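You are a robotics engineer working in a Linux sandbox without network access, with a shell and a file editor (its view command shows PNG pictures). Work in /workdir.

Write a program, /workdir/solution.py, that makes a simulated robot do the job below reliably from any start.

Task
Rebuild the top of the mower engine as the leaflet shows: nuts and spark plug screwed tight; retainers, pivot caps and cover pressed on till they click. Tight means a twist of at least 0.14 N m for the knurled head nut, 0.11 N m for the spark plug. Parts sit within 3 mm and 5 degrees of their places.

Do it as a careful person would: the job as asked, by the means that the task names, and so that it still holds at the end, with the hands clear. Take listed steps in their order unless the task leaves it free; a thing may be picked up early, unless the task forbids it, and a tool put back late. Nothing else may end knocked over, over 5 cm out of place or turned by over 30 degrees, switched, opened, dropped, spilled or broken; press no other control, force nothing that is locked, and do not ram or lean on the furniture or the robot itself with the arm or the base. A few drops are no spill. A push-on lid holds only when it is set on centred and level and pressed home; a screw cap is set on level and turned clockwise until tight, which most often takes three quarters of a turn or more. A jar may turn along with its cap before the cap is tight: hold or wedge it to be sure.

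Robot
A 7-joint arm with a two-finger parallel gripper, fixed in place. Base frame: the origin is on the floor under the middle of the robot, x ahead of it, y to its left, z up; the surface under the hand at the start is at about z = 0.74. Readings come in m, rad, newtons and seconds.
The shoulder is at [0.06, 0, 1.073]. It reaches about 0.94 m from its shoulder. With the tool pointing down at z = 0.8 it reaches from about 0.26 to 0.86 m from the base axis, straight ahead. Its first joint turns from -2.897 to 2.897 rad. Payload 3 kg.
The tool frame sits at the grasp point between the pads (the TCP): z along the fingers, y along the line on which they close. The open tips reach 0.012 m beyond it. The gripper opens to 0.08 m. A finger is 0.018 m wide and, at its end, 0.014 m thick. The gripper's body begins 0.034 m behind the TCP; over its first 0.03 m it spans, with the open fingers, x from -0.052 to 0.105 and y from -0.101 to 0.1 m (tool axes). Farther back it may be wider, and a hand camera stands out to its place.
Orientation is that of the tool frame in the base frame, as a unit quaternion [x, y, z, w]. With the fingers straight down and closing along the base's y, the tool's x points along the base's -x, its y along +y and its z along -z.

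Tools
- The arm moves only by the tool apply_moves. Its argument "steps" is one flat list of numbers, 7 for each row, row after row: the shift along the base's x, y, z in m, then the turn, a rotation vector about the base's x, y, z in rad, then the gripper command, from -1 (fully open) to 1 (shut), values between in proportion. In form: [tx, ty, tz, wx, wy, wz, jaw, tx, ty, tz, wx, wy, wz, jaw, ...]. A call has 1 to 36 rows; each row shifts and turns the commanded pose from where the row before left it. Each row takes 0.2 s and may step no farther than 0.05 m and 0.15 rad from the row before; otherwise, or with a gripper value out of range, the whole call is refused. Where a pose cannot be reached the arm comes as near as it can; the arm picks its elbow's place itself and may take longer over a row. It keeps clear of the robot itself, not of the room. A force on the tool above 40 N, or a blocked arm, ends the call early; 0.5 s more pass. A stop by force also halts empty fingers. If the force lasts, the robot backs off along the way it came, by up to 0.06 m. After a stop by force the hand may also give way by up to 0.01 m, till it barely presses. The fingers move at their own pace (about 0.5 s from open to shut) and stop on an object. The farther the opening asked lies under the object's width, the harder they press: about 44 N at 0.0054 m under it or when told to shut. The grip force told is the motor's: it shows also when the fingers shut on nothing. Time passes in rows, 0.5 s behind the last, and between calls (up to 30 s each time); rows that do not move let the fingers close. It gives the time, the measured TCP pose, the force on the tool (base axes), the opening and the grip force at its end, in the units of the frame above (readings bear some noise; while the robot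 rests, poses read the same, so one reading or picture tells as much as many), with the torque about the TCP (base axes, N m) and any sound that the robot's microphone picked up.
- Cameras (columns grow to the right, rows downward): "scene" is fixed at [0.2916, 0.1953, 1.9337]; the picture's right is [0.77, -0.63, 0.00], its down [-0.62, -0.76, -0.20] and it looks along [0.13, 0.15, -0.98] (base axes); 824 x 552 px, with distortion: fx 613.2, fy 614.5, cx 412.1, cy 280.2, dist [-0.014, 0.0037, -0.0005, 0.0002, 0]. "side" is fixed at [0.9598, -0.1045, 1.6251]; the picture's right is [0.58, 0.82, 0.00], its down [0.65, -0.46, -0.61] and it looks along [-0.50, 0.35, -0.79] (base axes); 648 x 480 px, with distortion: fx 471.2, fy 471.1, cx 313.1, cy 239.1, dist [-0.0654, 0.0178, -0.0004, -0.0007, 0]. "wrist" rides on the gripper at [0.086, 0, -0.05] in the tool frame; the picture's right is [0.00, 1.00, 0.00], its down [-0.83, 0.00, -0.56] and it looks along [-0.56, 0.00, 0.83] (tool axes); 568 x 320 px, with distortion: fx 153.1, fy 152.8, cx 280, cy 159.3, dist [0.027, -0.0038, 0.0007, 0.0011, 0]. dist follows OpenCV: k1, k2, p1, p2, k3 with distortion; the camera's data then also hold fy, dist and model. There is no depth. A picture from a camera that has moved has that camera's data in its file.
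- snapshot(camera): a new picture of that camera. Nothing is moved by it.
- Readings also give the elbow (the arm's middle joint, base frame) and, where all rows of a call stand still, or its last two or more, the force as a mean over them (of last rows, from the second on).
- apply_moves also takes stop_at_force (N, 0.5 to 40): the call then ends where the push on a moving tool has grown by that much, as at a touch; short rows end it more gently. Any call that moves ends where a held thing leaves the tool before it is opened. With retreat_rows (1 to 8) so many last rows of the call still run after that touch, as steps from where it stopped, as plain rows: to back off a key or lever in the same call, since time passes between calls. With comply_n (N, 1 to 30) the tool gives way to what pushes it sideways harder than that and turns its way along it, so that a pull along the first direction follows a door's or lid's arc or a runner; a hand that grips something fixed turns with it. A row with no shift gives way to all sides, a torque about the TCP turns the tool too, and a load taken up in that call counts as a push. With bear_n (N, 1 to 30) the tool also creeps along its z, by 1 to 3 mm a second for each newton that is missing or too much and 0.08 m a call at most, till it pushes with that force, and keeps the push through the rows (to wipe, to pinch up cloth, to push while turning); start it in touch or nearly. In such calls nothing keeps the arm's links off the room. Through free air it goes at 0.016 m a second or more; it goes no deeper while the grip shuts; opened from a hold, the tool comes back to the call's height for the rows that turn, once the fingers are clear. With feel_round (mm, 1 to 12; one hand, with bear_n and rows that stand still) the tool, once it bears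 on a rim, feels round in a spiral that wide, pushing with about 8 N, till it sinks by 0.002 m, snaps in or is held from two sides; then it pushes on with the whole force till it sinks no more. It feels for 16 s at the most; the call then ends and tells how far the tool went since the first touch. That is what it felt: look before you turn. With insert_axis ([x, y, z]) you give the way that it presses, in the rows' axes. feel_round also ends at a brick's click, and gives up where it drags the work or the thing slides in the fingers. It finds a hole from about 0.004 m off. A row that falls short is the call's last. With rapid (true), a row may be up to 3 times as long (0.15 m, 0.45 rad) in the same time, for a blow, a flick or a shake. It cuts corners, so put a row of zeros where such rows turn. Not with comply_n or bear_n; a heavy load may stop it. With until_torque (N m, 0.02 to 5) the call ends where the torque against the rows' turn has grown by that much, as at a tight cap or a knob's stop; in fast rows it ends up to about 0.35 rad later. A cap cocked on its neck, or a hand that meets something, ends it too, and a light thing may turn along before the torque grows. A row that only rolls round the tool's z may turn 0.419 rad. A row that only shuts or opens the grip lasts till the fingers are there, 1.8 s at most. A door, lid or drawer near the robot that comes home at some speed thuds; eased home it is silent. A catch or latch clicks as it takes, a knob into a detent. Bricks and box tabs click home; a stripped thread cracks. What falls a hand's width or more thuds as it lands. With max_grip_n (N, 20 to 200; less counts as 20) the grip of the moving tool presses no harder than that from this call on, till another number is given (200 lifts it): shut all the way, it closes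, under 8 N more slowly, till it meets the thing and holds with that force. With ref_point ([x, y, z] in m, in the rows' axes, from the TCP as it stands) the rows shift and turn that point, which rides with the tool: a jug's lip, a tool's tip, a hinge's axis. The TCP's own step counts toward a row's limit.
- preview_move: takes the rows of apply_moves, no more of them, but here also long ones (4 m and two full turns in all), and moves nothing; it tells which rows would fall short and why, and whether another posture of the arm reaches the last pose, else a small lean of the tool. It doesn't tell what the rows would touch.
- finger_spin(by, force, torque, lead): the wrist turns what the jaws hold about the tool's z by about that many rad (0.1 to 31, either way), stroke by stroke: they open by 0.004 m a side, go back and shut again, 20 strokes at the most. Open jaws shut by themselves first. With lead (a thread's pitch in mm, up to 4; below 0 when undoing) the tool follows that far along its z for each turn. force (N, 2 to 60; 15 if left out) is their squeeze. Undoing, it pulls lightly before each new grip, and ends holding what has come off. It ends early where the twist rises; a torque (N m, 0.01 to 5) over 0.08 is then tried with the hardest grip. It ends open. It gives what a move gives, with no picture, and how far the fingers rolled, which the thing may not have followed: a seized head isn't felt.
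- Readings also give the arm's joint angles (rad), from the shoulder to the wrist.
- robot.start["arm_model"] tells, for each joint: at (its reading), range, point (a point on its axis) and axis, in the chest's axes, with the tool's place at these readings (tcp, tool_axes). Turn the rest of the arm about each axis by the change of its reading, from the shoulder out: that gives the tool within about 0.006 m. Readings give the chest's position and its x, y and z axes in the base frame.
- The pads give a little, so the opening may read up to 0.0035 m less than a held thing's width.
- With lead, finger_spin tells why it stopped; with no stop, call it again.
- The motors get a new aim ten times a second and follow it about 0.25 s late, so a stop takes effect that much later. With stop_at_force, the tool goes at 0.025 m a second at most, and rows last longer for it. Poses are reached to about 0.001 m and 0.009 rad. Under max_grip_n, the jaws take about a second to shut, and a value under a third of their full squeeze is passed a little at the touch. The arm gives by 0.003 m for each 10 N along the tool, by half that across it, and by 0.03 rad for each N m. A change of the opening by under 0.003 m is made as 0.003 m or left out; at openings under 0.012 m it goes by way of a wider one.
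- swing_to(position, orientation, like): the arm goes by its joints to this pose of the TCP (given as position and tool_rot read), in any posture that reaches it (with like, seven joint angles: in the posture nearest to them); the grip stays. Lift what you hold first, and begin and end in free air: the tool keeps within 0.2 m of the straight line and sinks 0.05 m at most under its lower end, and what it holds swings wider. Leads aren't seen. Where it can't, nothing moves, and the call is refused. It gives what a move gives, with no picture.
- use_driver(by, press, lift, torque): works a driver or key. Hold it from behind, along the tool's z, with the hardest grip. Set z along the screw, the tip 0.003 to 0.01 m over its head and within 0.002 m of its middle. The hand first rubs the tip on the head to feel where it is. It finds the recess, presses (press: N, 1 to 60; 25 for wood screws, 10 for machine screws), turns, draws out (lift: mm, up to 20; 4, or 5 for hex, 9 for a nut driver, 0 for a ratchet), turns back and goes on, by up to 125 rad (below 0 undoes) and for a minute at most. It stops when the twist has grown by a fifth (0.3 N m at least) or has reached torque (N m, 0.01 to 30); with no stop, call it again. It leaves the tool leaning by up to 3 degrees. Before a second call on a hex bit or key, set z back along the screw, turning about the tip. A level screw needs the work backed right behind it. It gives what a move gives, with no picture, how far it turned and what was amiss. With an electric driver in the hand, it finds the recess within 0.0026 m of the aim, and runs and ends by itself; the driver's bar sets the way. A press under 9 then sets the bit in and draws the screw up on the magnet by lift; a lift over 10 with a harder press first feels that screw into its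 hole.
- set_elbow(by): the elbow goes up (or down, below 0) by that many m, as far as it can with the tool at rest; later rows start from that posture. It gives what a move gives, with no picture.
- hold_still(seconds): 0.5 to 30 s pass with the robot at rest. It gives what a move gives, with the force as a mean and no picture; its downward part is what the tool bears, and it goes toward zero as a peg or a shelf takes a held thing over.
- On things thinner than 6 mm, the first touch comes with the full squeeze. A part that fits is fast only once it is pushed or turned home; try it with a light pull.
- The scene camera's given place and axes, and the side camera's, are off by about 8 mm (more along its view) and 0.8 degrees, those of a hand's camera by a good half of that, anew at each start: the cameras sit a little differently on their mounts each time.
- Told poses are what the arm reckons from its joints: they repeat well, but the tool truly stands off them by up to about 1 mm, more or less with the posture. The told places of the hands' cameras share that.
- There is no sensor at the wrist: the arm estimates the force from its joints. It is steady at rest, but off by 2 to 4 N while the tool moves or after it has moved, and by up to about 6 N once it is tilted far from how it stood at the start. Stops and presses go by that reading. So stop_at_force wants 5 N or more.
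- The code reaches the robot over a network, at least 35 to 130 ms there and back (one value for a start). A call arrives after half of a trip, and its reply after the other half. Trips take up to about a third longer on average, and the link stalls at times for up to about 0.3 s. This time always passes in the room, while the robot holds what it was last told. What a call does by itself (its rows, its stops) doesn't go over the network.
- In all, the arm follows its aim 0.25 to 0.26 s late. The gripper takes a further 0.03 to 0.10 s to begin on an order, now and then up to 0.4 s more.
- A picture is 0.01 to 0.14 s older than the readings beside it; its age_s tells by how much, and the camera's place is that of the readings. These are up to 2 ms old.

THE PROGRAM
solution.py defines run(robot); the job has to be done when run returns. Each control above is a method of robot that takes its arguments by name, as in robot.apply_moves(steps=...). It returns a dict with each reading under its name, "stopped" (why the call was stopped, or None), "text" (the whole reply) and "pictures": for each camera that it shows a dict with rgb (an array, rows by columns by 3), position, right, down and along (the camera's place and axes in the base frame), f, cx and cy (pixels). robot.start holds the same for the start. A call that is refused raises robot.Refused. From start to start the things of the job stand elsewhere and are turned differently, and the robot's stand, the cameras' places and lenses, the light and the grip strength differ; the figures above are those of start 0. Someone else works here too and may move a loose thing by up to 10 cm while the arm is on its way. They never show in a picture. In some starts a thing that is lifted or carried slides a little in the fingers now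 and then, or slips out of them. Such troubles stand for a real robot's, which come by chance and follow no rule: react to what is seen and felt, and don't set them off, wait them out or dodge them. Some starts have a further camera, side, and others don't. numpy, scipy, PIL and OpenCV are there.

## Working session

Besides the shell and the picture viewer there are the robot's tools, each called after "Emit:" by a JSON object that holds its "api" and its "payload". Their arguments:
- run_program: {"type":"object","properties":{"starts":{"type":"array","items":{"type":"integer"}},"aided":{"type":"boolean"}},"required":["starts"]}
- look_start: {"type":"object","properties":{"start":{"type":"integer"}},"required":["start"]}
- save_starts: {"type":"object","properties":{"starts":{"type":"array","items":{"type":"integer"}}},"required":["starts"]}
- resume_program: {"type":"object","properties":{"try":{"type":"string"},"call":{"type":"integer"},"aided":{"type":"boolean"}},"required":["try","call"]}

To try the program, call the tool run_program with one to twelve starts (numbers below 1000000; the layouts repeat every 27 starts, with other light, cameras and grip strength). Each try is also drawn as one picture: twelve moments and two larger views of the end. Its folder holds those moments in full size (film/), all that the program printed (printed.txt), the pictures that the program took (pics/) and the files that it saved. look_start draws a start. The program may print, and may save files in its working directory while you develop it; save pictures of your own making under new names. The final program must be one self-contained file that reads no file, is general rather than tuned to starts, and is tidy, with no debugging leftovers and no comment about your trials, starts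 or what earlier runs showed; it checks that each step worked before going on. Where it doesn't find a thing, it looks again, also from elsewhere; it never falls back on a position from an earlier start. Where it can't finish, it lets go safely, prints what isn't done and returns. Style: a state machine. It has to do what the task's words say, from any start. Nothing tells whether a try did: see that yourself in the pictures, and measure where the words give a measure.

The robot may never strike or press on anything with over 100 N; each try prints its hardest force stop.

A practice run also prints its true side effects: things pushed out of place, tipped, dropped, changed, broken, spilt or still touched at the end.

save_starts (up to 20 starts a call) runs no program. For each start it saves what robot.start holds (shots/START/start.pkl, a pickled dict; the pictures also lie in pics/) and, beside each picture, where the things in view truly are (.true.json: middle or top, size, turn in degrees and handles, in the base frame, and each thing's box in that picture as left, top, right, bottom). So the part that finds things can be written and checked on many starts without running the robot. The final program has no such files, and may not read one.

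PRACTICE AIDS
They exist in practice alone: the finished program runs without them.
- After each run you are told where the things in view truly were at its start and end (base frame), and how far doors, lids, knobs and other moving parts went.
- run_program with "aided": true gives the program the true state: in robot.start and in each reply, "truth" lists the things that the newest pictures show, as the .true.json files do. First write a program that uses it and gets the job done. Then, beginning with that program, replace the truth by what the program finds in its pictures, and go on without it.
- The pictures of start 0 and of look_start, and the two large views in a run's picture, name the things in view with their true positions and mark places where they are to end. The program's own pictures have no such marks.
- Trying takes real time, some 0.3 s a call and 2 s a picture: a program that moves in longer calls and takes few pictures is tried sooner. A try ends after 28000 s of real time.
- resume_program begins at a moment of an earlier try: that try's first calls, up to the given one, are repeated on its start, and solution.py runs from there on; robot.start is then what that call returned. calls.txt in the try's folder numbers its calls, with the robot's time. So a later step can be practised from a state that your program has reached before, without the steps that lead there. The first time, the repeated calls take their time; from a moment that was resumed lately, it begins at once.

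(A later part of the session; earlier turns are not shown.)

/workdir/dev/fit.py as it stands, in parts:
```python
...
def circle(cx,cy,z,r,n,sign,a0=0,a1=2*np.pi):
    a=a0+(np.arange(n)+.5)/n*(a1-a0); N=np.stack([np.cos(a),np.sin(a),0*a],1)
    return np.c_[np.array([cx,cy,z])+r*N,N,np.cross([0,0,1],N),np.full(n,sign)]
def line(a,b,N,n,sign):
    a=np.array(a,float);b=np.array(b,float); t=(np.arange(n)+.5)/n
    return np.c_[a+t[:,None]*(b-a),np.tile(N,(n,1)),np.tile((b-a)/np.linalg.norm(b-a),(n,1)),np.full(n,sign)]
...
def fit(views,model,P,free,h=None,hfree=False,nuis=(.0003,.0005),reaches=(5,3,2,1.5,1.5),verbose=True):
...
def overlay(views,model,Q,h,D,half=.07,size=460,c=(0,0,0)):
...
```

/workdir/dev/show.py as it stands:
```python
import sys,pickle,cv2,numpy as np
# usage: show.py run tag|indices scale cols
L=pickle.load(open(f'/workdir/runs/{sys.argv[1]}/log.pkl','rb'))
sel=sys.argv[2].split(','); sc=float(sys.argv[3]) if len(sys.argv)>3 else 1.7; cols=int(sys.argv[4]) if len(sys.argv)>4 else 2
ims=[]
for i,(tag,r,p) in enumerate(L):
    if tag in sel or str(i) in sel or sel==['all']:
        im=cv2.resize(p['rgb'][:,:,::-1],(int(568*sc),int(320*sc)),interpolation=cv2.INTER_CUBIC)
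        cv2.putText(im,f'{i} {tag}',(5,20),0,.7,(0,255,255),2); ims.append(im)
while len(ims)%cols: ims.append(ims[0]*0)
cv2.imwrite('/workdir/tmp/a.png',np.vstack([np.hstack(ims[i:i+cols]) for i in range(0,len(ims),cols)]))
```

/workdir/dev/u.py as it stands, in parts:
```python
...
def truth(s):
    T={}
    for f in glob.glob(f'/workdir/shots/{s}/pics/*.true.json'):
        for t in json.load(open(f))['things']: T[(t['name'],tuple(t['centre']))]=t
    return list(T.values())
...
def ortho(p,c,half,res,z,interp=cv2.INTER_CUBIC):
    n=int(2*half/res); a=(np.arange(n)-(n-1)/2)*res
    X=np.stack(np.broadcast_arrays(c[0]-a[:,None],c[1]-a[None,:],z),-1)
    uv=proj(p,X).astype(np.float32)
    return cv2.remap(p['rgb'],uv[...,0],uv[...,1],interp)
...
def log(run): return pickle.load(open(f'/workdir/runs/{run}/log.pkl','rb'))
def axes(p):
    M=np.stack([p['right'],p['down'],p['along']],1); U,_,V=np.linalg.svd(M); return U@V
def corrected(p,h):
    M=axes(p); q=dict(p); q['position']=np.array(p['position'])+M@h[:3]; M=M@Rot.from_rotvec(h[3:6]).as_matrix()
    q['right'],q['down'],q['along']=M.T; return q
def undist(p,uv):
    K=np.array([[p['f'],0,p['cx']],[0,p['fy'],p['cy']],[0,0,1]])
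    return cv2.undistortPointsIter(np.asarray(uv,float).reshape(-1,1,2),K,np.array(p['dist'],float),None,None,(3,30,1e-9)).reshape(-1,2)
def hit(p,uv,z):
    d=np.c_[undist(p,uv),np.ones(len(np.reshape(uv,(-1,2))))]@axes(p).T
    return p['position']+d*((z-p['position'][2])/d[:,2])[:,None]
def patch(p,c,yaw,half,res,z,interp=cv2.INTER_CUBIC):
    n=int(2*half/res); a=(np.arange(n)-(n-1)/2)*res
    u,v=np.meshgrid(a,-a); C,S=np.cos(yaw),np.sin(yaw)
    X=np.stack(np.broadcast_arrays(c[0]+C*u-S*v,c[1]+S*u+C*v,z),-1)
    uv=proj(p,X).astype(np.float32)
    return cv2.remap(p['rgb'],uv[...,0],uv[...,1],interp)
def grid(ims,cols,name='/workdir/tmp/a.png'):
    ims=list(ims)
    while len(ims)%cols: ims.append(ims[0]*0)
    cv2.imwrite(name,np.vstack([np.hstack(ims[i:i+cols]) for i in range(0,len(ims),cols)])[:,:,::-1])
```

View /workdir/tmp/a.png

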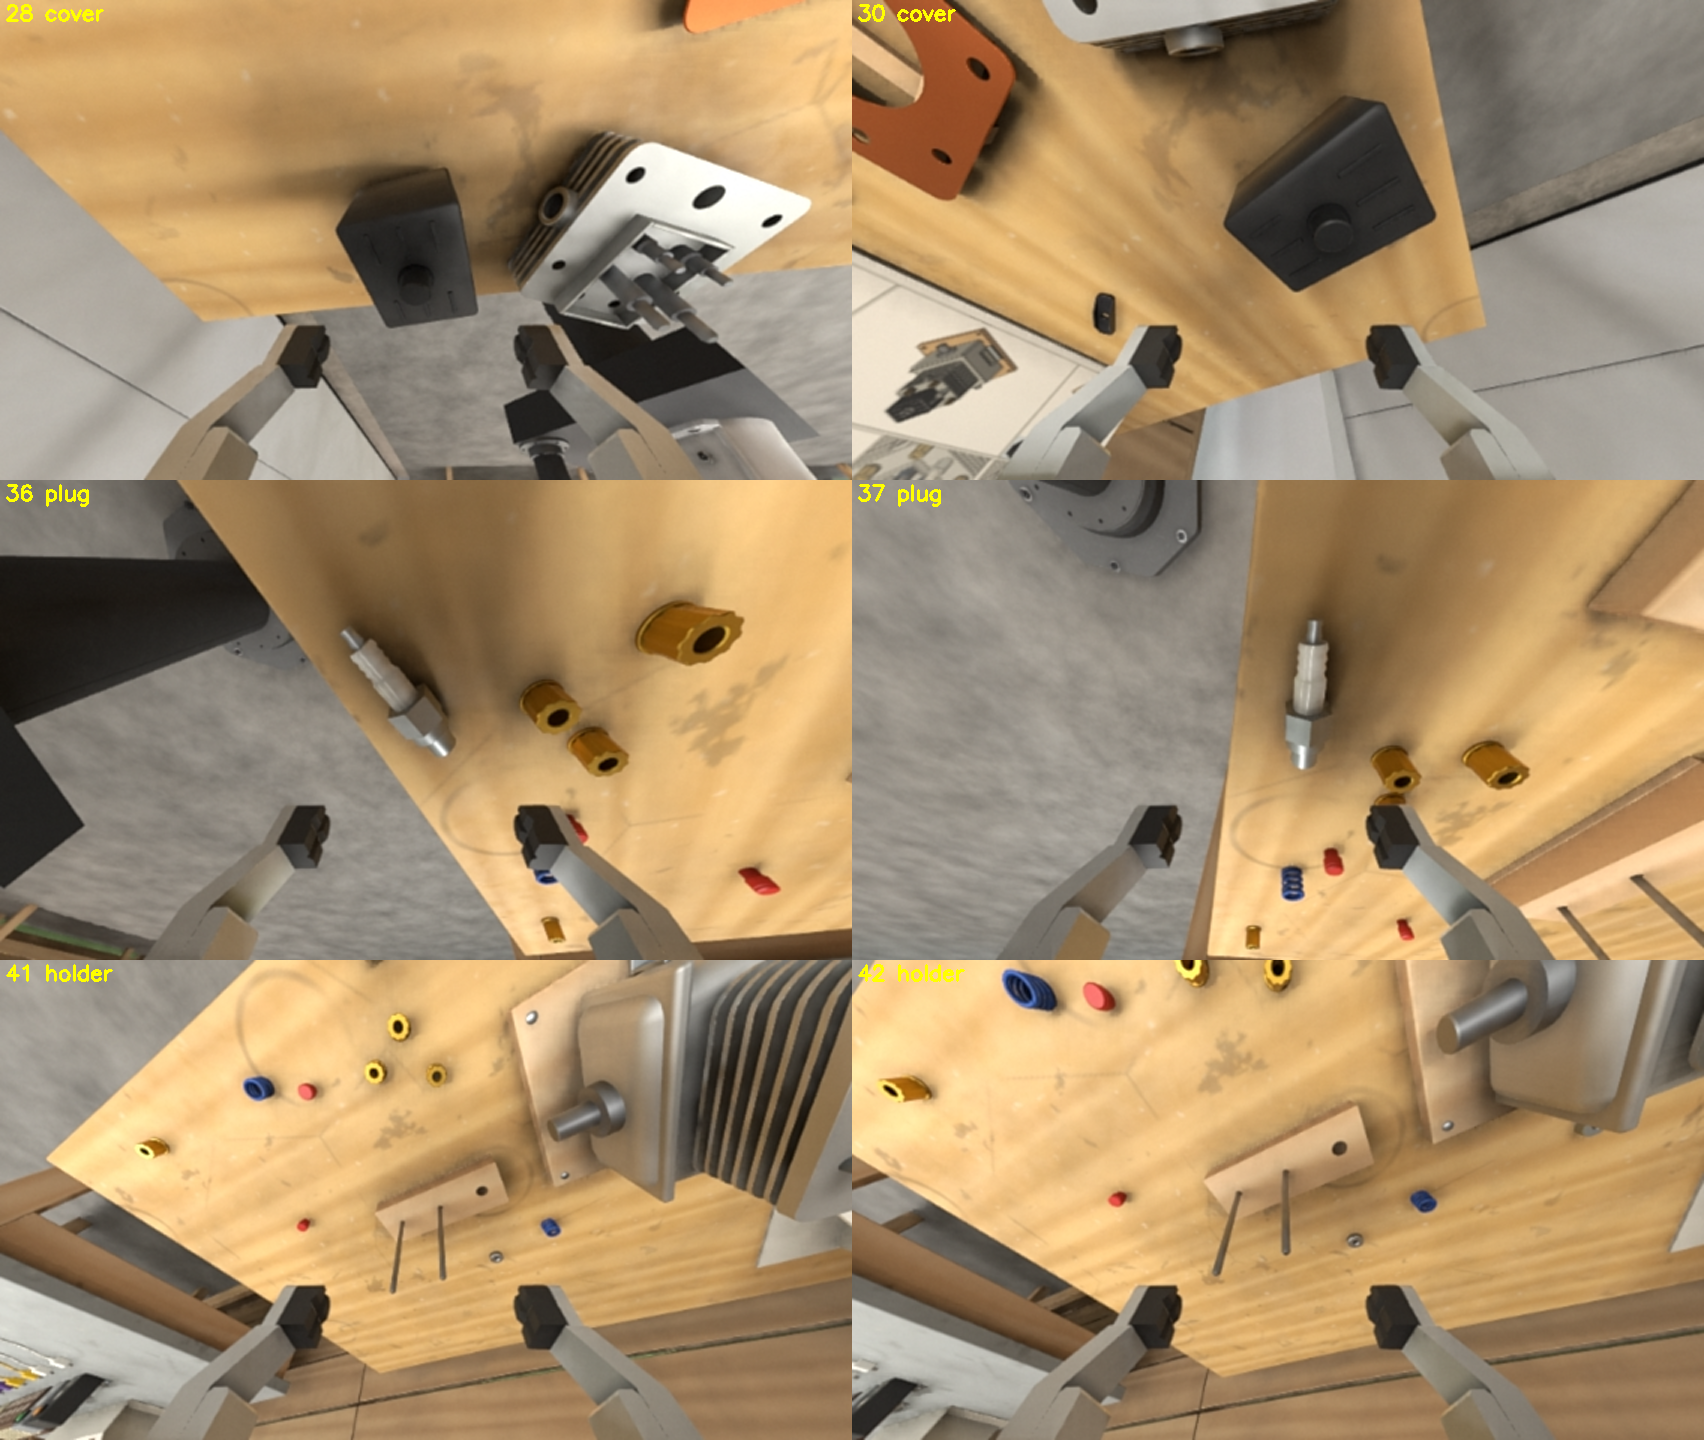

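```bash
cd /workdir/dev; cat > /workdir/tmp/m.py <<'E'
import sys; sys.path.insert(0,'/workdir/dev')
from fit import *
L=log('006_start3'); h=np.array([0.9,-2.85,1.15,4,-9.4,2])/1000
V=[p for t,r,p in L if t=='cover']
# triangulate knob centre
def tri(ps,uvs):
    A=np.zeros((3,3));b=np.zeros(3)
    for p,uv in zip(ps,uvs):
        p=corrected(p,h); d=np.r_[undist(p,[uv])[0],1]@axes(p).T; d/=np.linalg.norm(d); M=np.eye(3)-np.outer(d,d); A+=M; b+=M@p['position']
    return np.linalg.solve(A,b)
p28,p30=L[28][2],L[30][2]
s=1/1.5
print('knob',tri([p28,p30],[(417*s,287*s),((1331-852)*s,234*s)]))
for uv in [(1224,226),(1297,292),(1436,215),(1382,103)]:
    print([hit(corrected(p30,h),[((uv[0]-852)*s,uv[1]*s)],z)[0].round(4) for z in (.785,.79,.795)])
p41,p42=L[41][2],L[42][2]
print('hole',tri([p41,p42],[(482*s,(1191-960)*s),((1340-852)*s,(1148-960)*s)]))
print('rod',tri([p41,p42],[(440*s,(1207-960)*s),((1286-852)*s,(1172-960)*s)]))
print('rod',tri([p41,p42],[(402*s,(1222-960)*s),((1239-852)*s,(1193-960)*s)]))
E
python /workdir/tmp/m.py
```

```text
knob [0.07743747 0.6504107  0.80575517]
[array([0.129 , 0.6714, 0.785 ]), array([0.1284, 0.6682, 0.79  ]), array([0.1279, 0.665 , 0.795 ])]
[array([0.073, 0.714, 0.785]), array([0.0749, 0.7089, 0.79  ]), array([0.0768, 0.7038, 0.795 ])]
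[array([0.0164, 0.6382, 0.785 ]), array([0.0208, 0.6364, 0.79  ]), array([0.0252, 0.6347, 0.795 ])]
[array([0.0705, 0.5961, 0.785 ]), array([0.0725, 0.5962, 0.79  ]), array([0.0746, 0.5963, 0.795 ])]
hole [0.63540946 0.35806515 0.76589871]
rod [0.6754959  0.31956953 0.76174081]
rod [0.71525301 0.27961096 0.76043572]
```

```bash
cd /workdir/dev; cat > /workdir/tmp/m.py <<'E'
import sys; sys.path.insert(0,'/workdir/dev')
from fit import *
L=log('006_start3'); h=np.array([0.9,-2.85,1.15,4,-9.4,2])/1000
V=[p for t,r,p in L if t=='cover']
def model(Q,eye):
    a,b,H=Q['a'],Q['b'],Q['H']; out=[]
    for n,(p0,p1) in [((1,0,0),((a,-b+.006),(a,b-.006))),((-1,0,0),((-a,-b+.006),(-a,b-.006))),((0,1,0),((-a+.006,b),(a-.006,b))),((0,-1,0),((-a+.006,-b),(a-.006,-b)))]:
        vis=np.dot(n,eye-np.r_[p0,0])>0
        z=0 if vis else H
        out.append(line((*p0,z),(*p1,z),n,12,1))
    out.append(circle(0,0,Q['K'],Q['r'],24,0))
    return np.vstack(out)
P=dict(x=.0765,y=.651,z=.74,yaw=np.radians(-37),a=.033,b=.044,H=.053,K=.066,r=.009)
Q,h2,D=fit(V,model,P,['x','y','yaw','a','b','H','K','r'],h,reaches=(6,5,3,2,1.5))
grid(overlay(V,model,Q,h2,D,half=.07,size=400,c=(0,0,.03)),3)
E
python /workdir/tmp/m.py
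```

```text
{'x': ((76.46), (0.15)), 'y': ((650.1), (0.15)), 'yaw': (-38.39), 'a': ((33.31), (0.1)), 'b': ((44.29), (0.12)), 'H': ((54.7), (0.27)), 'K': ((68.97), (0.22)), 'r': ((8.93), (0.05))}
h [ 0.9  -2.85  1.15  4.   -9.4   2.  ] [0. 0. 0. 0. 0. 0.]
med res [0.1, 0.12, 0.11, 0.11, 0.09]
```

View /workdir/tmp/a.png

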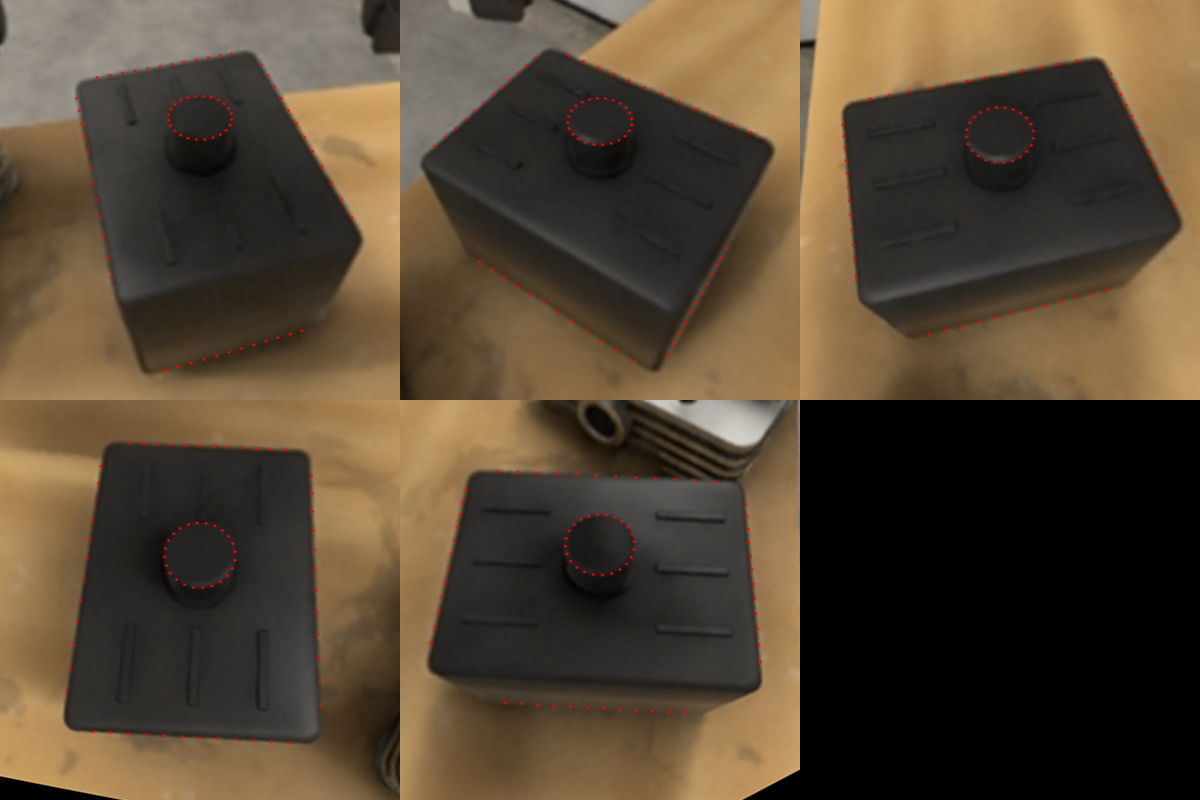

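```bash
cd /workdir/dev; cat > /workdir/tmp/m.py <<'E'
import sys; sys.path.insert(0,'/workdir/dev')
from fit import *
L=log('006_start3'); h=np.array([0.9,-2.85,1.15,4,-9.4,2])/1000
ims=[]
for i in (36,37,38):
    p=corrected(L[i][2],h); print(p['position'])
    im=patch(p,(.45,.205),np.radians(-124),.045,.0002,.75).copy()
    for k in range(-4,5):
        c=int(225+k*50); im[c,::6]=(255,0,0); im[::6,c]=(255,0,0)
    ims.append(im)
for i in (41,42):
    p=corrected(L[i][2],h)
    im=patch(p,(.675,.319),np.radians(-45),.1125,.0005,.763).copy()
    for k in range(-5,6):
        c=int(225+k*40); im[c,::6]=(255,0,0); im[::6,c]=(255,0,0)
    ims.append(im)
grid(ims,3)
E
python /workdir/tmp/m.py; python - <<'E'
import sys; sys.path.insert(0,'/workdir/dev')
from u import *
for s in range(27):
    T=truth(s)
    for t in T:
        if t['name']=='spark plug': print(s,t['centre'],t['size'],t['yaw'],t['tilt'],t['foot_top_z'],{k:v for k,v in t.items() if k not in('name','centre','size','yaw','tilt','foot_top_z','box')}); break
E
```

```text
[0.43990729 0.25293238 0.83955482]
[0.39837512 0.22160283 0.8394505 ]
[0.38297718 0.17198005 0.83904806]
0 [0.472, 0.281, 0.75] [0.023, 0.02, 0.07] -160.0 90 [0.74, 0.76] {}
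1 [0.697, 0.106, 0.75] [0.023, 0.02, 0.07] 115.0 90 [0.74, 0.76] {}
2 [0.627, -0.147, 0.75] [0.023, 0.02, 0.07] -75.0 90 [0.74, 0.76] {}
3 [0.45, 0.205, 0.75] [0.023, 0.02, 0.07] -124.0 90 [0.74, 0.76] {}
4 [0.459, 0.517, 0.75] [0.023, 0.02, 0.07] -12.0 90 [0.74, 0.76] {}
5 [0.59, -0.073, 0.75] [0.023, 0.02, 0.07] 178.0 90 [0.74, 0.76] {}
6 [0.72, -0.004, 0.75] [0.023, 0.02, 0.07] 170.0 90 [0.74, 0.76] {}
7 [0.483, 0.491, 0.75] [0.023, 0.02, 0.07] -111.0 90 [0.74, 0.76] {}
8 [0.601, 0.262, 0.75] [0.023, 0.02, 0.07] 27.0 90 [0.74, 0.76] {}
9 [0.426, -0.294, 0.75] [0.023, 0.02, 0.07] 140.0 90 [0.74, 0.76] {}
10 [0.585, -0.248, 0.75] [0.023, 0.02, 0.07] -81.0 90 [0.74, 0.76] {}
11 [0.84, 0.102, 0.75] [0.023, 0.02, 0.07] 36.0 90 [0.74, 0.76] {}
12 [0.855, -0.354, 0.75] [0.023, 0.02, 0.07] -171.0 90 [0.74, 0.76] {}
13 [0.485, 0.203, 0.75] [0.023, 0.02, 0.07] -35.0 90 [0.74, 0.76] {}
14 [0.511, 0.127, 0.75] [0.023, 0.02, 0.07] -65.0 90 [0.74, 0.76] {}
15 [0.676, 0.282, 0.75] [0.023, 0.02, 0.07] 41.0 90 [0.74, 0.76] {}
16 [0.574, 0.361, 0.75] [0.023, 0.02, 0.07] -47.0 90 [0.74, 0.76] {}
17 [0.612, 0.22, 0.75] [0.023, 0.02, 0.07] 10.0 90 [0.74, 0.76] {}
18 [0.781, -0.227, 0.75] [0.023, 0.02, 0.07] -84.0 90 [0.74, 0.76] {}
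19 [0.1, -0.408, 0.75] [0.023, 0.02, 0.07] 135.0 90 [0.74, 0.76] {}
20 [0.749, 0.175, 0.75] [0.023, 0.02, 0.07] -135.0 90 [0.74, 0.76] {}
21 [0.807, 0.184, 0.75] [0.023, 0.02, 0.07] 22.0 90 [0.74, 0.76] {}
22 [0.674, 0.37, 0.75] [0.023, 0.02, 0.07] 45.0 90 [0.74, 0.76] {}
23 [0.596, 0.414, 0.75] [0.023, 0.02, 0.07] -160.0 90 [0.74, 0.76] {}
24 [0.726, 0.215, 0.75] [0.023, 0.02, 0.07] -145.0 90 [0.74, 0.76] {}
25 [0.593, 0.075, 0.75] [0.023, 0.02, 0.07] -75.0 90 [0.74, 0.76] {}
26 [0.663, 0.018, 0.75] [0.023, 0.02, 0.07] -44.0 90 [0.74, 0.76] {}Traceback (most recent call last):
  File "/workdir/tmp/m.py", line 17, in <module>
    grid(ims,3)
    ~~~~^^^^^^^
  File "/workdir/dev/u.py", line 41, in grid
    cv2.imwrite(name,np.vstack([np.hstack(ims[i:i+cols]) for i in range(0,len(ims),cols)])[:,:,::-1])
                                ~~~~~~~~~^^^^^^^^^^^^^^^
    return _nx.concatenate(arrs, 1, dtype=dtype, casting=casting)
           ~~~~~~~~~~~~~~~^^^^^^^^^^^^^^^^^^^^^^^^^^^^^^^^^^^^^^^
ValueError: all the input array dimensions except for the concatenation axis must match exactly, but along dimension 0, the array at index 0 has size 450 and the array at index 2 has size 449
```

View /workdir/tmp/a.png

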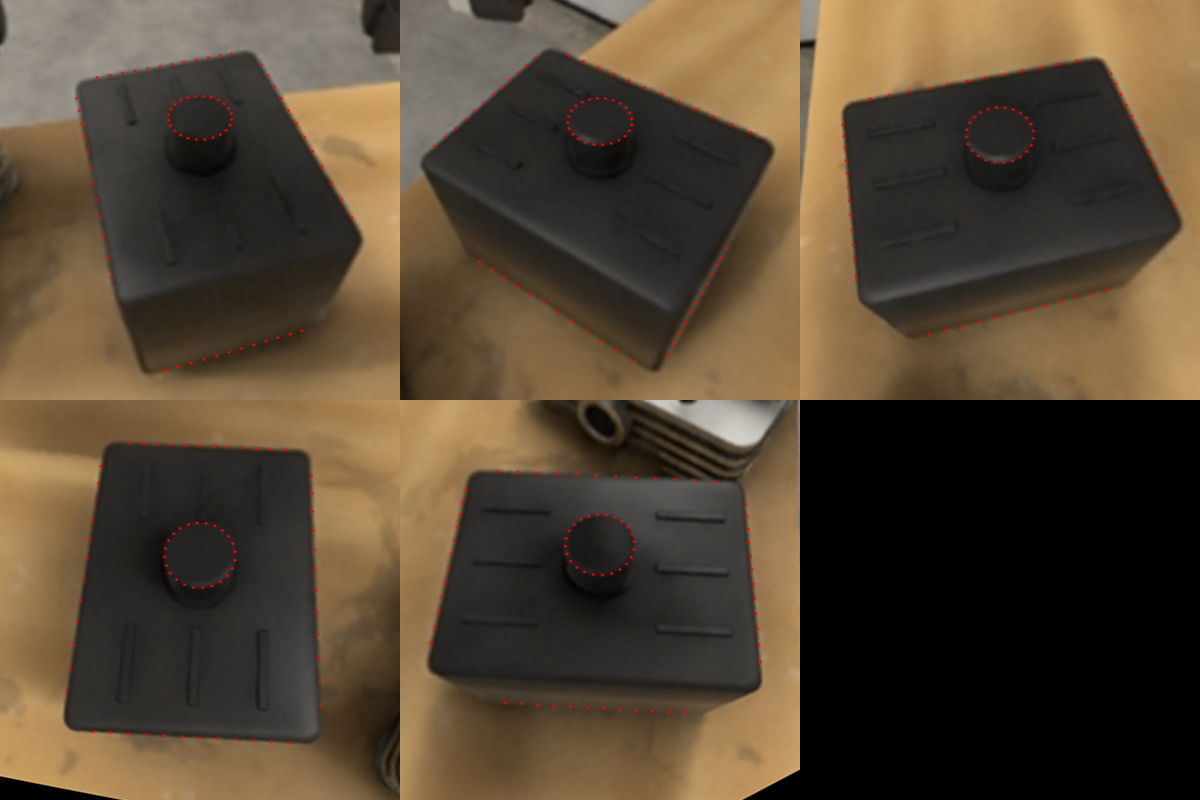

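```bash
cd /workdir/dev; sed -i 's/n=int(2\*half\/res)/n=int(round(2*half\/res))/' u.py; python /workdir/tmp/m.py && echo ok
```

```text
[0.43990729 0.25293238 0.83955482]
[0.39837512 0.22160283 0.8394505 ]
[0.38297718 0.17198005 0.83904806]
ok
```

View /workdir/tmp/a.png

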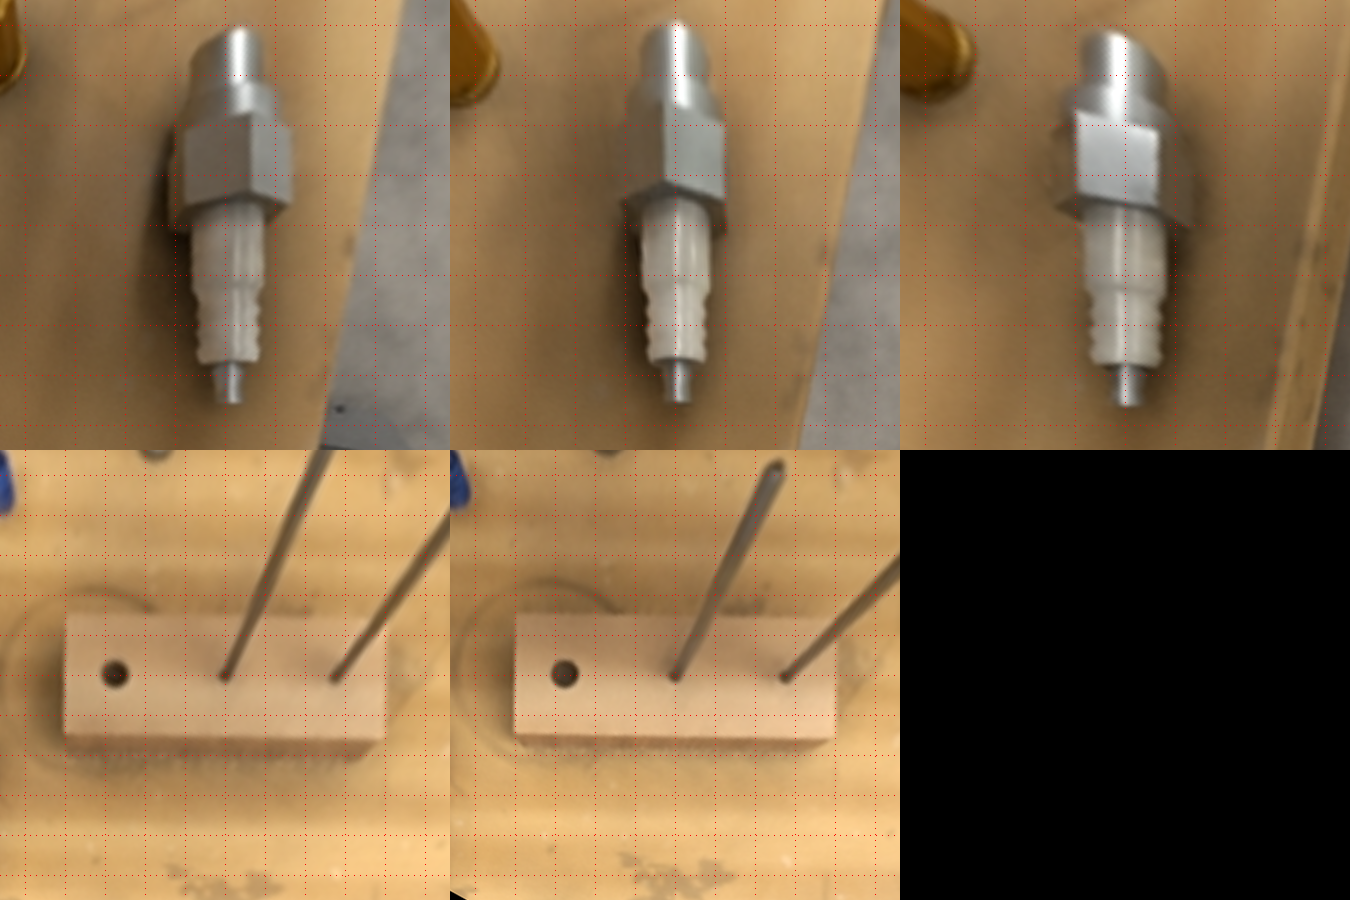

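```bash
cd /workdir; cat > dev/exp.py <<'E'
import sys; sys.path.insert(0,'/workdir/dev')
import numpy as np, pickle, time, os
from scipy.spatial.transform import Rotation as Rot
D=np.radians
def tool(yaw,pitch=0.):
    return (Rot.from_euler('z',yaw)*Rot.from_euler('y',-pitch)*Rot.from_quat([0,1,0,0]))
def at(pose,x,y,z):
    c,s=np.cos(pose[3]),np.sin(pose[3]); return np.array([pose[0]+(c*x-s*y)/1000,pose[1]+(s*x+c*y)/1000,pose[2]+z/1000])
ENG=np.array([.4492,.4506,.8997,D(-44.8)]); HEAD=np.array([.1774,.5332,.774,D(110.4)]); GAS=np.array([.317,.6233,.755,D(-37.6)]); COV=np.array([.07646,.6501,.74,D(-38.39)])
TOP=ENG+[0,0,.0355,0]
class A:
    def __init__(s,robot,jaw=None):
        s.r=robot; s.last=robot.start; s.log=[]; s.n=0
        s.jaw=(1-s.last['finger_gap']/.04 if s.last['grip_force']<3 else 1) if jaw is None else jaw
        s.jaw=float(np.clip(s.jaw,-1,1))
        s.sync()
    def sync(s): s.p=np.array(s.last['position']); s.R=Rot.from_quat(s.last['tool_rot'])
    def rep(s,tag,full=False):
        L=s.last; s.n+=1
        e=np.array(L['position'])-s.p; er=(Rot.from_quat(L['tool_rot'])*s.R.inv()).as_rotvec()
        print(s.n,tag,L['position'],np.round(e*1000,1),np.round(er*1000).astype(int),'F',L['ft_force'],'T',L['wrist_torque'],'gap',L['finger_gap'],L['grip_force'],'t',L['time'],L['stopped'] or '',{k:v for k,v in L.items() if k not in ('stopped','text','time','position','tool_rot','ft_force','wrist_torque','finger_gap','grip_force','joint angles','elbow','chest position','chest axes','truth','pictures')} or '')
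        extra=[l for l in L['text'].split('\n') if l.split(':')[0] not in ('time','position','tool_rot','ft_force','wrist_torque','finger_gap','grip_force','joint angles','elbow','chest position','chest axes')]
        if extra and (full or len(extra)>0): print('     ',' | '.join(extra)[:600])
    def rows(s,p,R,step,turn=.14):
        d=np.array(p)-s.p; w=(R*s.R.inv()).as_rotvec()
        n=int(max(1,np.ceil(np.linalg.norm(d)/step),np.ceil(np.linalg.norm(w)/turn)))
        return [list(np.r_[d/n,w/n,s.jaw])]*n
    def move(s,p,R=None,still=1,step=.045,tag='move',**kw):
        R=s.R if R is None else R
        rows=s.rows(p,R,step)+[[0,0,0,0,0,0,s.jaw]]*still
        for i in range(0,len(rows),36):
            s.last=s.r.apply_moves(steps=[float(v) for r in rows[i:i+36] for v in r],**kw)
            if s.last['stopped']: break
        s.p=np.array(p,float); s.R=R; s.rep(tag)
        if np.linalg.norm(np.array(s.last['position'])-s.p)>.005 or s.last['stopped']: s.p=np.array(s.last['position'])
    def rel(s,x=0,y=0,z=0,**kw): s.move(s.p+np.array([x,y,z])/1000,**kw)
    def grip(s,gap=None,n=1,**kw):
        s.jaw=1. if gap is None else 1-gap/40
        s.last=s.r.apply_moves(steps=[0,0,0,0,0,0,float(s.jaw)]*n,**kw); s.rep('grip')
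    def call(s,name,**kw):
        s.last=getattr(s.r,name)(**kw); s.rep(name); s.p=np.array(s.last['position'])
        if name!='hold_still': s.sync()
    def snap(s,tag,cam='wrist'):
        r=s.r.snapshot(camera=cam); s.n+=1
        s.log.append((tag,{k:v for k,v in s.last.items() if k!='pictures'},dict(r['pictures'][cam])))
        pickle.dump(s.log,open('log.pkl','wb'))
        return r
E
cat > solution.py <<'E'
import sys; sys.path.insert(0,'/workdir/dev')
from exp import *
def run(robot):
    a=A(robot)
    R=tool(GAS[3]+np.pi); a.jaw=1-55/40
    a.move(at(GAS,0,50.4,200),R)
    a.move(at(GAS,0,50.4,30)); a.snap('pre')
    a.move(at(GAS,0,50.4,7.3),step=.008)
    a.grip(max_grip_n=20); a.snap('held')
    a.rel(z=40,step=.01); a.snap('held')
    a.move(np.r_[a.p[:2],1.0]); a.call('hold_still',seconds=.5)
    R=tool(ENG[3]+np.pi)
    a.move(at(ENG,0,50.4,80),R)
    a.move(at(ENG,0,50.4,58),step=.008); a.snap('over')
    a.move(at(ENG,0,50.4,40),step=.003,stop_at_force=6); a.snap('on')
    a.move(at(ENG,0,50.4,13),step=.005,stop_at_force=6); a.snap('down')
    a.grip(48); a.rel(z=80); a.snap('after')
    # head
    a.move(np.r_[a.p[:2],1.05]); a.jaw=-1
    R=tool(HEAD[3]+np.pi/2-np.pi)
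    a.move(at(HEAD,0,10,270),R); a.move(at(HEAD,0,10,70)); a.snap('pre')
    a.move(at(HEAD,0,10,13.5),step=.01,stop_at_force=8)
    a.grip(max_grip_n=200); a.snap('held')
    a.rel(z=30,step=.01); a.snap('held'); a.call('hold_still',seconds=.5)
    a.move(np.r_[a.p[:2],1.05]); a.snap('held')
E
```

```text
(no output)
```

Emit:
{"api": "run_program", "payload": {"starts": [3], "aided": true}}

```text
start 3: the program ran to its end; ended at 42 s after 32 calls; force stops 0; side effects: eng head is still touched; picture: runs/008_start3/film.png
truly, at the start (base frame, m): copper head gasket middle [0.325, 0.631, 0.755], turned -38.0 degrees; cylinder head middle [0.169, 0.53, 0.78], turned 110.0 degrees; push rod middle [0.677, 0.316, 0.808], turned -46.0 degrees; valve spring middle [0.6, 0.103, 0.75], turned 57.0 degrees; rocker arm middle [0.244, 0.834, 0.745], turned 172.0 degrees; push rod middle [0.712, 0.277, 0.808], turned -46.0 degrees; valve spring middle [0.673, 0.481, 0.75], turned -108.0 degrees; rocker arm middle [0.407, 0.706, 0.745], turned 1.0 degrees; knurled head nut middle [0.539, 0.266, 0.749], turned -26.0 degrees; knurled head nut middle [0.514, 0.223, 0.749], turned 132.0 degrees; knurled head nut middle [0.703, -0.018, 0.749], turned 86.0 degrees; knurled head nut middle [0.553, 0.21, 0.749], turned 41.0 degrees; spark plug middle [0.45, 0.205, 0.75], turned -124.0 degrees; spring retainer middle [0.557, 0.576, 0.744], turned 118.0 degrees; spring retainer middle [0.755, 0.442, 0.744], turned 97.0 degrees; red pivot cap middle [0.589, 0.148, 0.748], turned 51.0 degrees
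truly, at the end (base frame, m): copper head gasket middle [0.338, 0.65, 0.755], turned -38.0 degrees; cylinder head middle [0.169, 0.53, 1.043], turned 110.0 degrees; push rod middle [0.677, 0.316, 0.808], turned -46.0 degrees; valve spring middle [0.6, 0.103, 0.75], turned 57.0 degrees; rocker arm middle [0.244, 0.834, 0.745], turned 172.0 degrees; push rod middle [0.712, 0.277, 0.808], turned -46.0 degrees; valve spring middle [0.673, 0.481, 0.75], turned -108.0 degrees; rocker arm middle [0.407, 0.706, 0.745], turned 1.0 degrees; knurled head nut middle [0.539, 0.266, 0.749], turned -26.0 degrees; knurled head nut middle [0.514, 0.223, 0.749], turned 132.0 degrees; knurled head nut middle [0.703, -0.018, 0.749], turned 86.0 degrees; knurled head nut middle [0.553, 0.21, 0.749], turned 41.0 degrees; spark plug middle [0.45, 0.205, 0.75], turned -124.0 degrees; spring retainer middle [0.557, 0.576, 0.744], turned 118.0 degrees; spring retainer middle [0.755, 0.442, 0.744], turned 97.0 degrees; red pivot cap middle [0.589, 0.148, 0.748], turned 51.0 degrees
, -0.17] gap 0.0476 0.1 t 24.0  {'mean force': [0.09, 1.94, 0.02], "joints allow a turn about the tool's z of": [4.014, -2.618]}
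      mean force: [0.09, 1.94, 0.02] | joints allow a turn about the tool's z of: [4.014, -2.618]
19 move [0.4849, 0.4864, 0.9934] [0.2 0.  0.7] [-1 -2  0] F [0.5, 1.1, 0.2] T [-0.15, 0.15, -0.11] gap 0.0476 0.0 t 25.2  {"joints allow a turn about the tool's z of": [3.665, -2.269]}
      joints allow a turn about the tool's z of: [3.665, -2.269]
21 move [0.4845, 0.4865, 1.0502] [-0.2  0.1  0.2] [-3 -3  0] F [1.0, 1.4, 0.0] T [0.0, 0.29, 0.03] gap 0.0476 0.0 t 26.5  {"joints allow a turn about the tool's z of": [3.665, -2.269]}
      joints allow a turn about the tool's z of: [3.665, -2.269]
22 move [0.1687, 0.53, 1.0439] [ 0.7  0.3 -0.1] [ 6 -1 -4] F [0.8, 0.4, -0.1] T [-0.13, 0.17, 0.01] gap 0.0796 0.1 t 30.2  {"joints allow a turn about the tool's z of": [1.047, -4.538]}
      joints allow a turn about the tool's z of: [1.047, -4.538]
23 move [0.1685, 0.5299, 0.8445] [0.5 0.2 0.5] [ 2  2 -4] F [0.5, 1.4, 0.0] T [0.0, 0.12, -0.09] gap 0.0796 0.0 t 32.0  {"joints allow a turn about the tool's z of": [1.396, -5.411]}
      joints allow a turn about the tool's z of: [1.396, -5.411]
25 move [0.1686, 0.5302, 0.7874] [ 0.6  0.5 -0.1] [ 2  2 -4] F [-0.3, 1.5, 0.4] T [0.0, 0.09, -0.11] gap 0.0796 0.0 t 35.1  {"joints allow a turn about the tool's z of": [1.571, -5.411]}
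      joints allow a turn about the tool's z of: [1.571, -5.411]
26 grip [0.1685, 0.5299, 0.7874] [ 0.5  0.2 -0.1] [-1  4 -4] F [0.5, 0.3, 0.3] T [0.15, 0.56, 0.05] gap 0.06 43.1 t 36.6  {'mean force': [-0.18, 1.16, 1.16], "joints allow a turn about the tool's z of": [1.571, -5.411]}
      mean force: [-0.18, 1.16, 1.16] | joints allow a turn about the tool's z of: [1.571, -5.411]
28 move [0.1683, 0.5298, 0.8176] [0.3 0.1 0.1] [ 0  2 -4] F [0.8, 0.9, -6.6] T [-0.13, 0.12, -0.06] gap 0.0598 42.5 t 38.2  {"joints allow a turn about the tool's z of": [1.571, -5.411]}
      joints allow a turn about the tool's z of: [1.571, -5.411]
30 hold_still [0.1683, 0.5299, 0.8175] [0.3 0.2 0. ] [ 0  2 -4] F [0.8, 1.0, -6.6] T [-0.14, 0.11, -0.06] gap 0.0598 43.2 t 39.3  {'mean force': [0.76, 0.91, -6.6]}
      mean force: [0.76, 0.91, -6.6]
31 move [0.1689, 0.5304, 1.0502] [0.6 0.5 0.2] [-1  4 -4] F [0.6, 1.0, -7.6] T [-0.01, 0.2, 0.0] gap 0.0598 42.7 t 41.5  {"joints allow a turn about the tool's z of": [1.047, -4.538]}
      joints allow a turn about the tool's z of: [1.047, -4.538]
```

```bash
cd /workdir; grep -v '^      ' runs/008_start3/printed.txt | cut -c1-170 | head -16; python dev/show.py 008_start3 0,1,2,3,7,8 1.2 2
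```

```text
1 move [0.3486, 0.6637, 0.9554] [0.8 0.5 0.4] [-4  1  1] F [-0.6, 1.4, -0.8] T [-0.11, 0.02, 0.02] gap 0.055 0.0 t 4.4  {"joints allow a turn about the tool's z of": [3.6
2 move [0.3484, 0.6638, 0.7854] [0.6 0.6 0.4] [-4  1 -2] F [0.3, 1.4, 0.5] T [-0.06, 0.14, -0.03] gap 0.055 0.0 t 5.9  {"joints allow a turn about the tool's z of": [3.66
4 move [0.3484, 0.6647, 0.767] [0.6 1.5 4.7] [-7  4  1] F [0.0, -1.6, 9.0] T [-0.17, 0.23, 0.19] gap 0.0552 1.3 t 7.4  {"joints allow a turn about the tool's z of": [3.66
5 grip [0.3484, 0.6654, 0.7673] [0.6 2.2 5. ] [3 3 3] F [-0.1, 1.8, 9.1] T [-0.23, 0.13, 0.15] gap 0.0 33.4 t 10.5  {'mean force': [0.09, 0.7, 8.5], "joints allow a turn 
7 move [0.3485, 0.6639, 0.8026] [0.7 0.7 0.3] [-1  4  3] F [1.4, 1.1, 0.4] T [-0.09, 0.29, 0.05] gap 0.0 33.1 t 12.3  {"joints allow a turn about the tool's z of": [3.665
9 move [0.3479, 0.6639, 1.0008] [0.1 0.7 0.8] [ 0  0 -2] F [1.5, 1.2, 0.3] T [-0.11, 0.2, -0.01] gap 0.0 32.9 t 14.2  {"joints allow a turn about the tool's z of": [3.491
10 hold_still [0.3479, 0.664, 1.0003] [0.1 0.8 0.3] [ 0  0 -2] F [1.5, 1.2, 0.2] T [-0.12, 0.2, 0.0] gap 0.0 33.0 t 15.2  {'mean force': [1.49, 1.25, 0.22]}
11 move [0.4856, 0.4865, 0.9804] [0.9 0.1 0.7] [-1 -2 -2] F [0.1, 2.4, 0.1] T [-0.17, 0.1, -0.1] gap 0.0 33.6 t 17.4  {"joints allow a turn about the tool's z of": [3.665
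12 move [0.4847, 0.4863, 0.958] [-0.  -0.1  0.3] [-3 -3  0] F [0.1, 0.9, 0.9] T [-0.12, 0.1, -0.09] gap 0.0 33.8 t 18.7  {"joints allow a turn about the tool's z of": [4.
14 move [0.4849, 0.4865, 0.9396] [ 0.2  0.1 -0.1] [-3 -3  0] F [-0.5, 1.0, -0.3] T [-0.1, -0.03, -0.12] gap 0.0 33.2 t 20.9  {"joints allow a turn about the tool's z of":
16 move [0.4853, 0.4868, 0.9128] [0.6 0.4 0.1] [-3 -3  0] F [0.1, 1.9, 0.1] T [-0.13, 0.09, -0.17] gap 0.0 33.5 t 23.0  {"joints allow a turn about the tool's z of": [4.0
18 grip [0.4853, 0.4868, 0.9128] [0.6 0.4 0.1] [-3 -3  0] F [0.1, 1.9, 0.0] T [-0.12, 0.1, -0.17] gap 0.0476 0.1 t 24.0  {'mean force': [0.09, 1.94, 0.02], "joints allow 
19 move [0.4849, 0.4864, 0.9934] [0.2 0.  0.7] [-1 -2  0] F [0.5, 1.1, 0.2] T [-0.15, 0.15, -0.11] gap 0.0476 0.0 t 25.2  {"joints allow a turn about the tool's z of": [3
21 move [0.4845, 0.4865, 1.0502] [-0.2  0.1  0.2] [-3 -3  0] F [1.0, 1.4, 0.0] T [0.0, 0.29, 0.03] gap 0.0476 0.0 t 26.5  {"joints allow a turn about the tool's z of": [3
22 move [0.1687, 0.53, 1.0439] [ 0.7  0.3 -0.1] [ 6 -1 -4] F [0.8, 0.4, -0.1] T [-0.13, 0.17, 0.01] gap 0.0796 0.1 t 30.2  {"joints allow a turn about the tool's z of": [
23 move [0.1685, 0.5299, 0.8445] [0.5 0.2 0.5] [ 2  2 -4] F [0.5, 1.4, 0.0] T [0.0, 0.12, -0.09] gap 0.0796 0.0 t 32.0  {"joints allow a turn about the tool's z of": [1.3
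```

View /workdir/tmp/a.png

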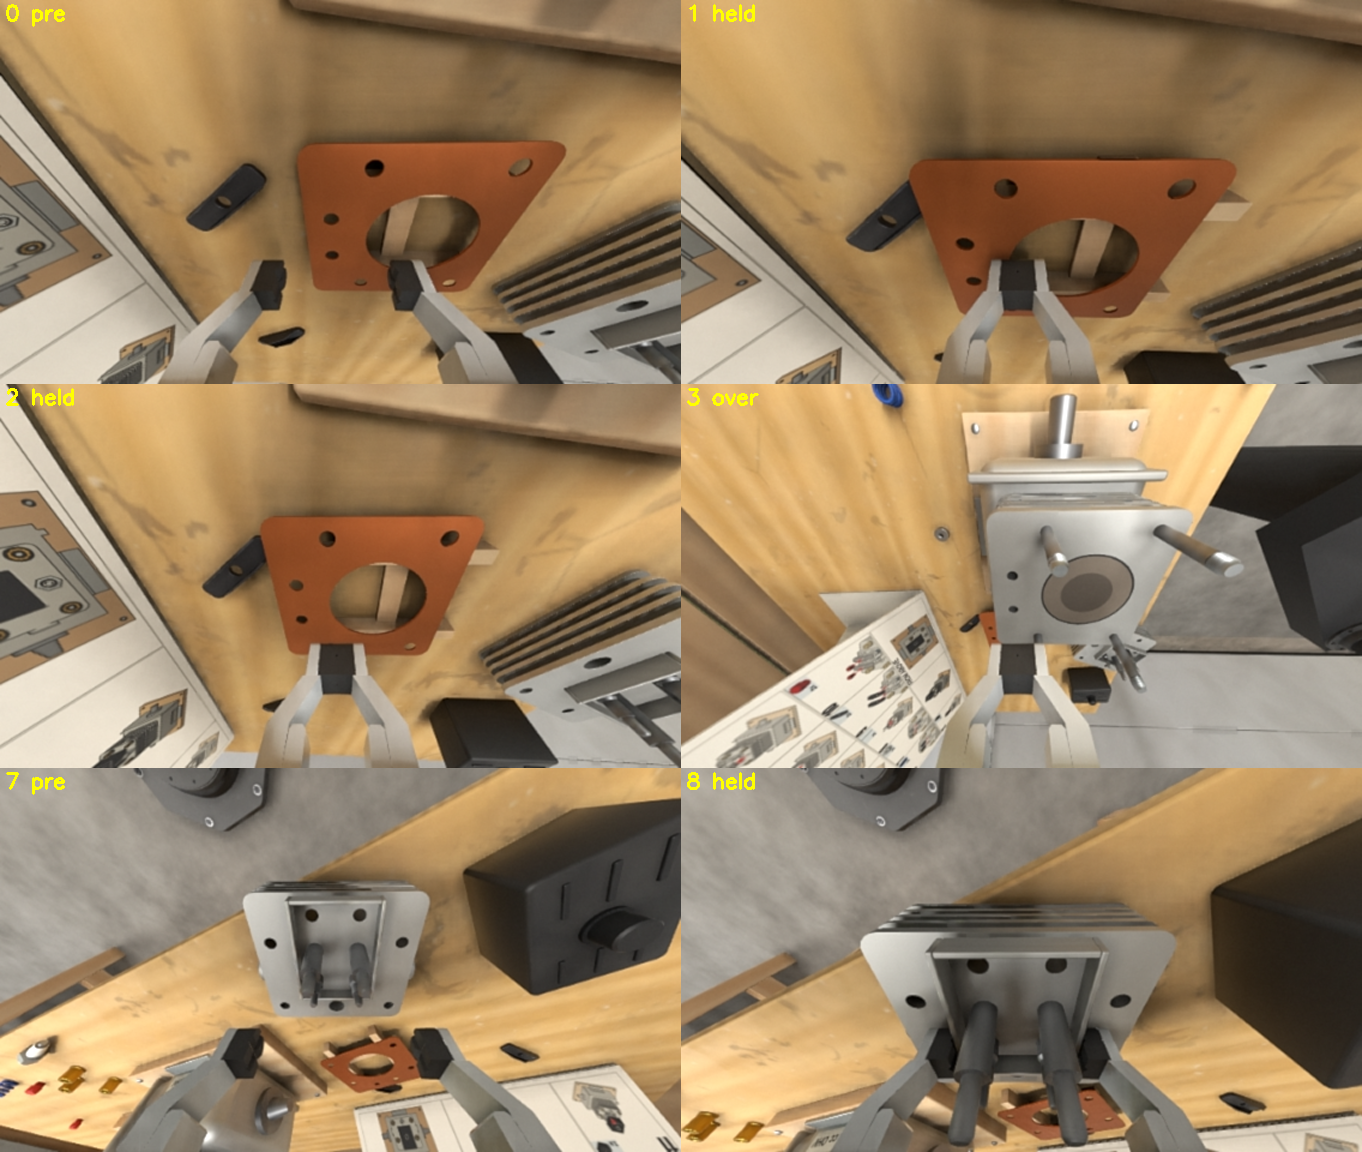

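```bash
cd /workdir/dev; cat > /workdir/tmp/m.py <<'E'
import sys; sys.path.insert(0,'/workdir/dev')
from fit import *
L=log('008_start3'); h=np.array([0.9,-2.85,1.15,4,-9.4,2])/1000
L6=log('006_start3')
ims=[]
for p in (L[0][2],L[1][2],L[2][2],L6[25][2],L6[26][2],L6[27][2]):
    p=corrected(p,h)
    im=patch(p,(.317,.6233),np.radians(-37.6),.1,.0005,.754).copy()
    for k in range(-4,5):
        c=int(200+k*40); im[c,::6]=(0,0,255); im[::6,c]=(0,0,255)
    ims.append(im)
grid(ims,3)
E
python /workdir/tmp/m.py
```

```text
(no output)
```

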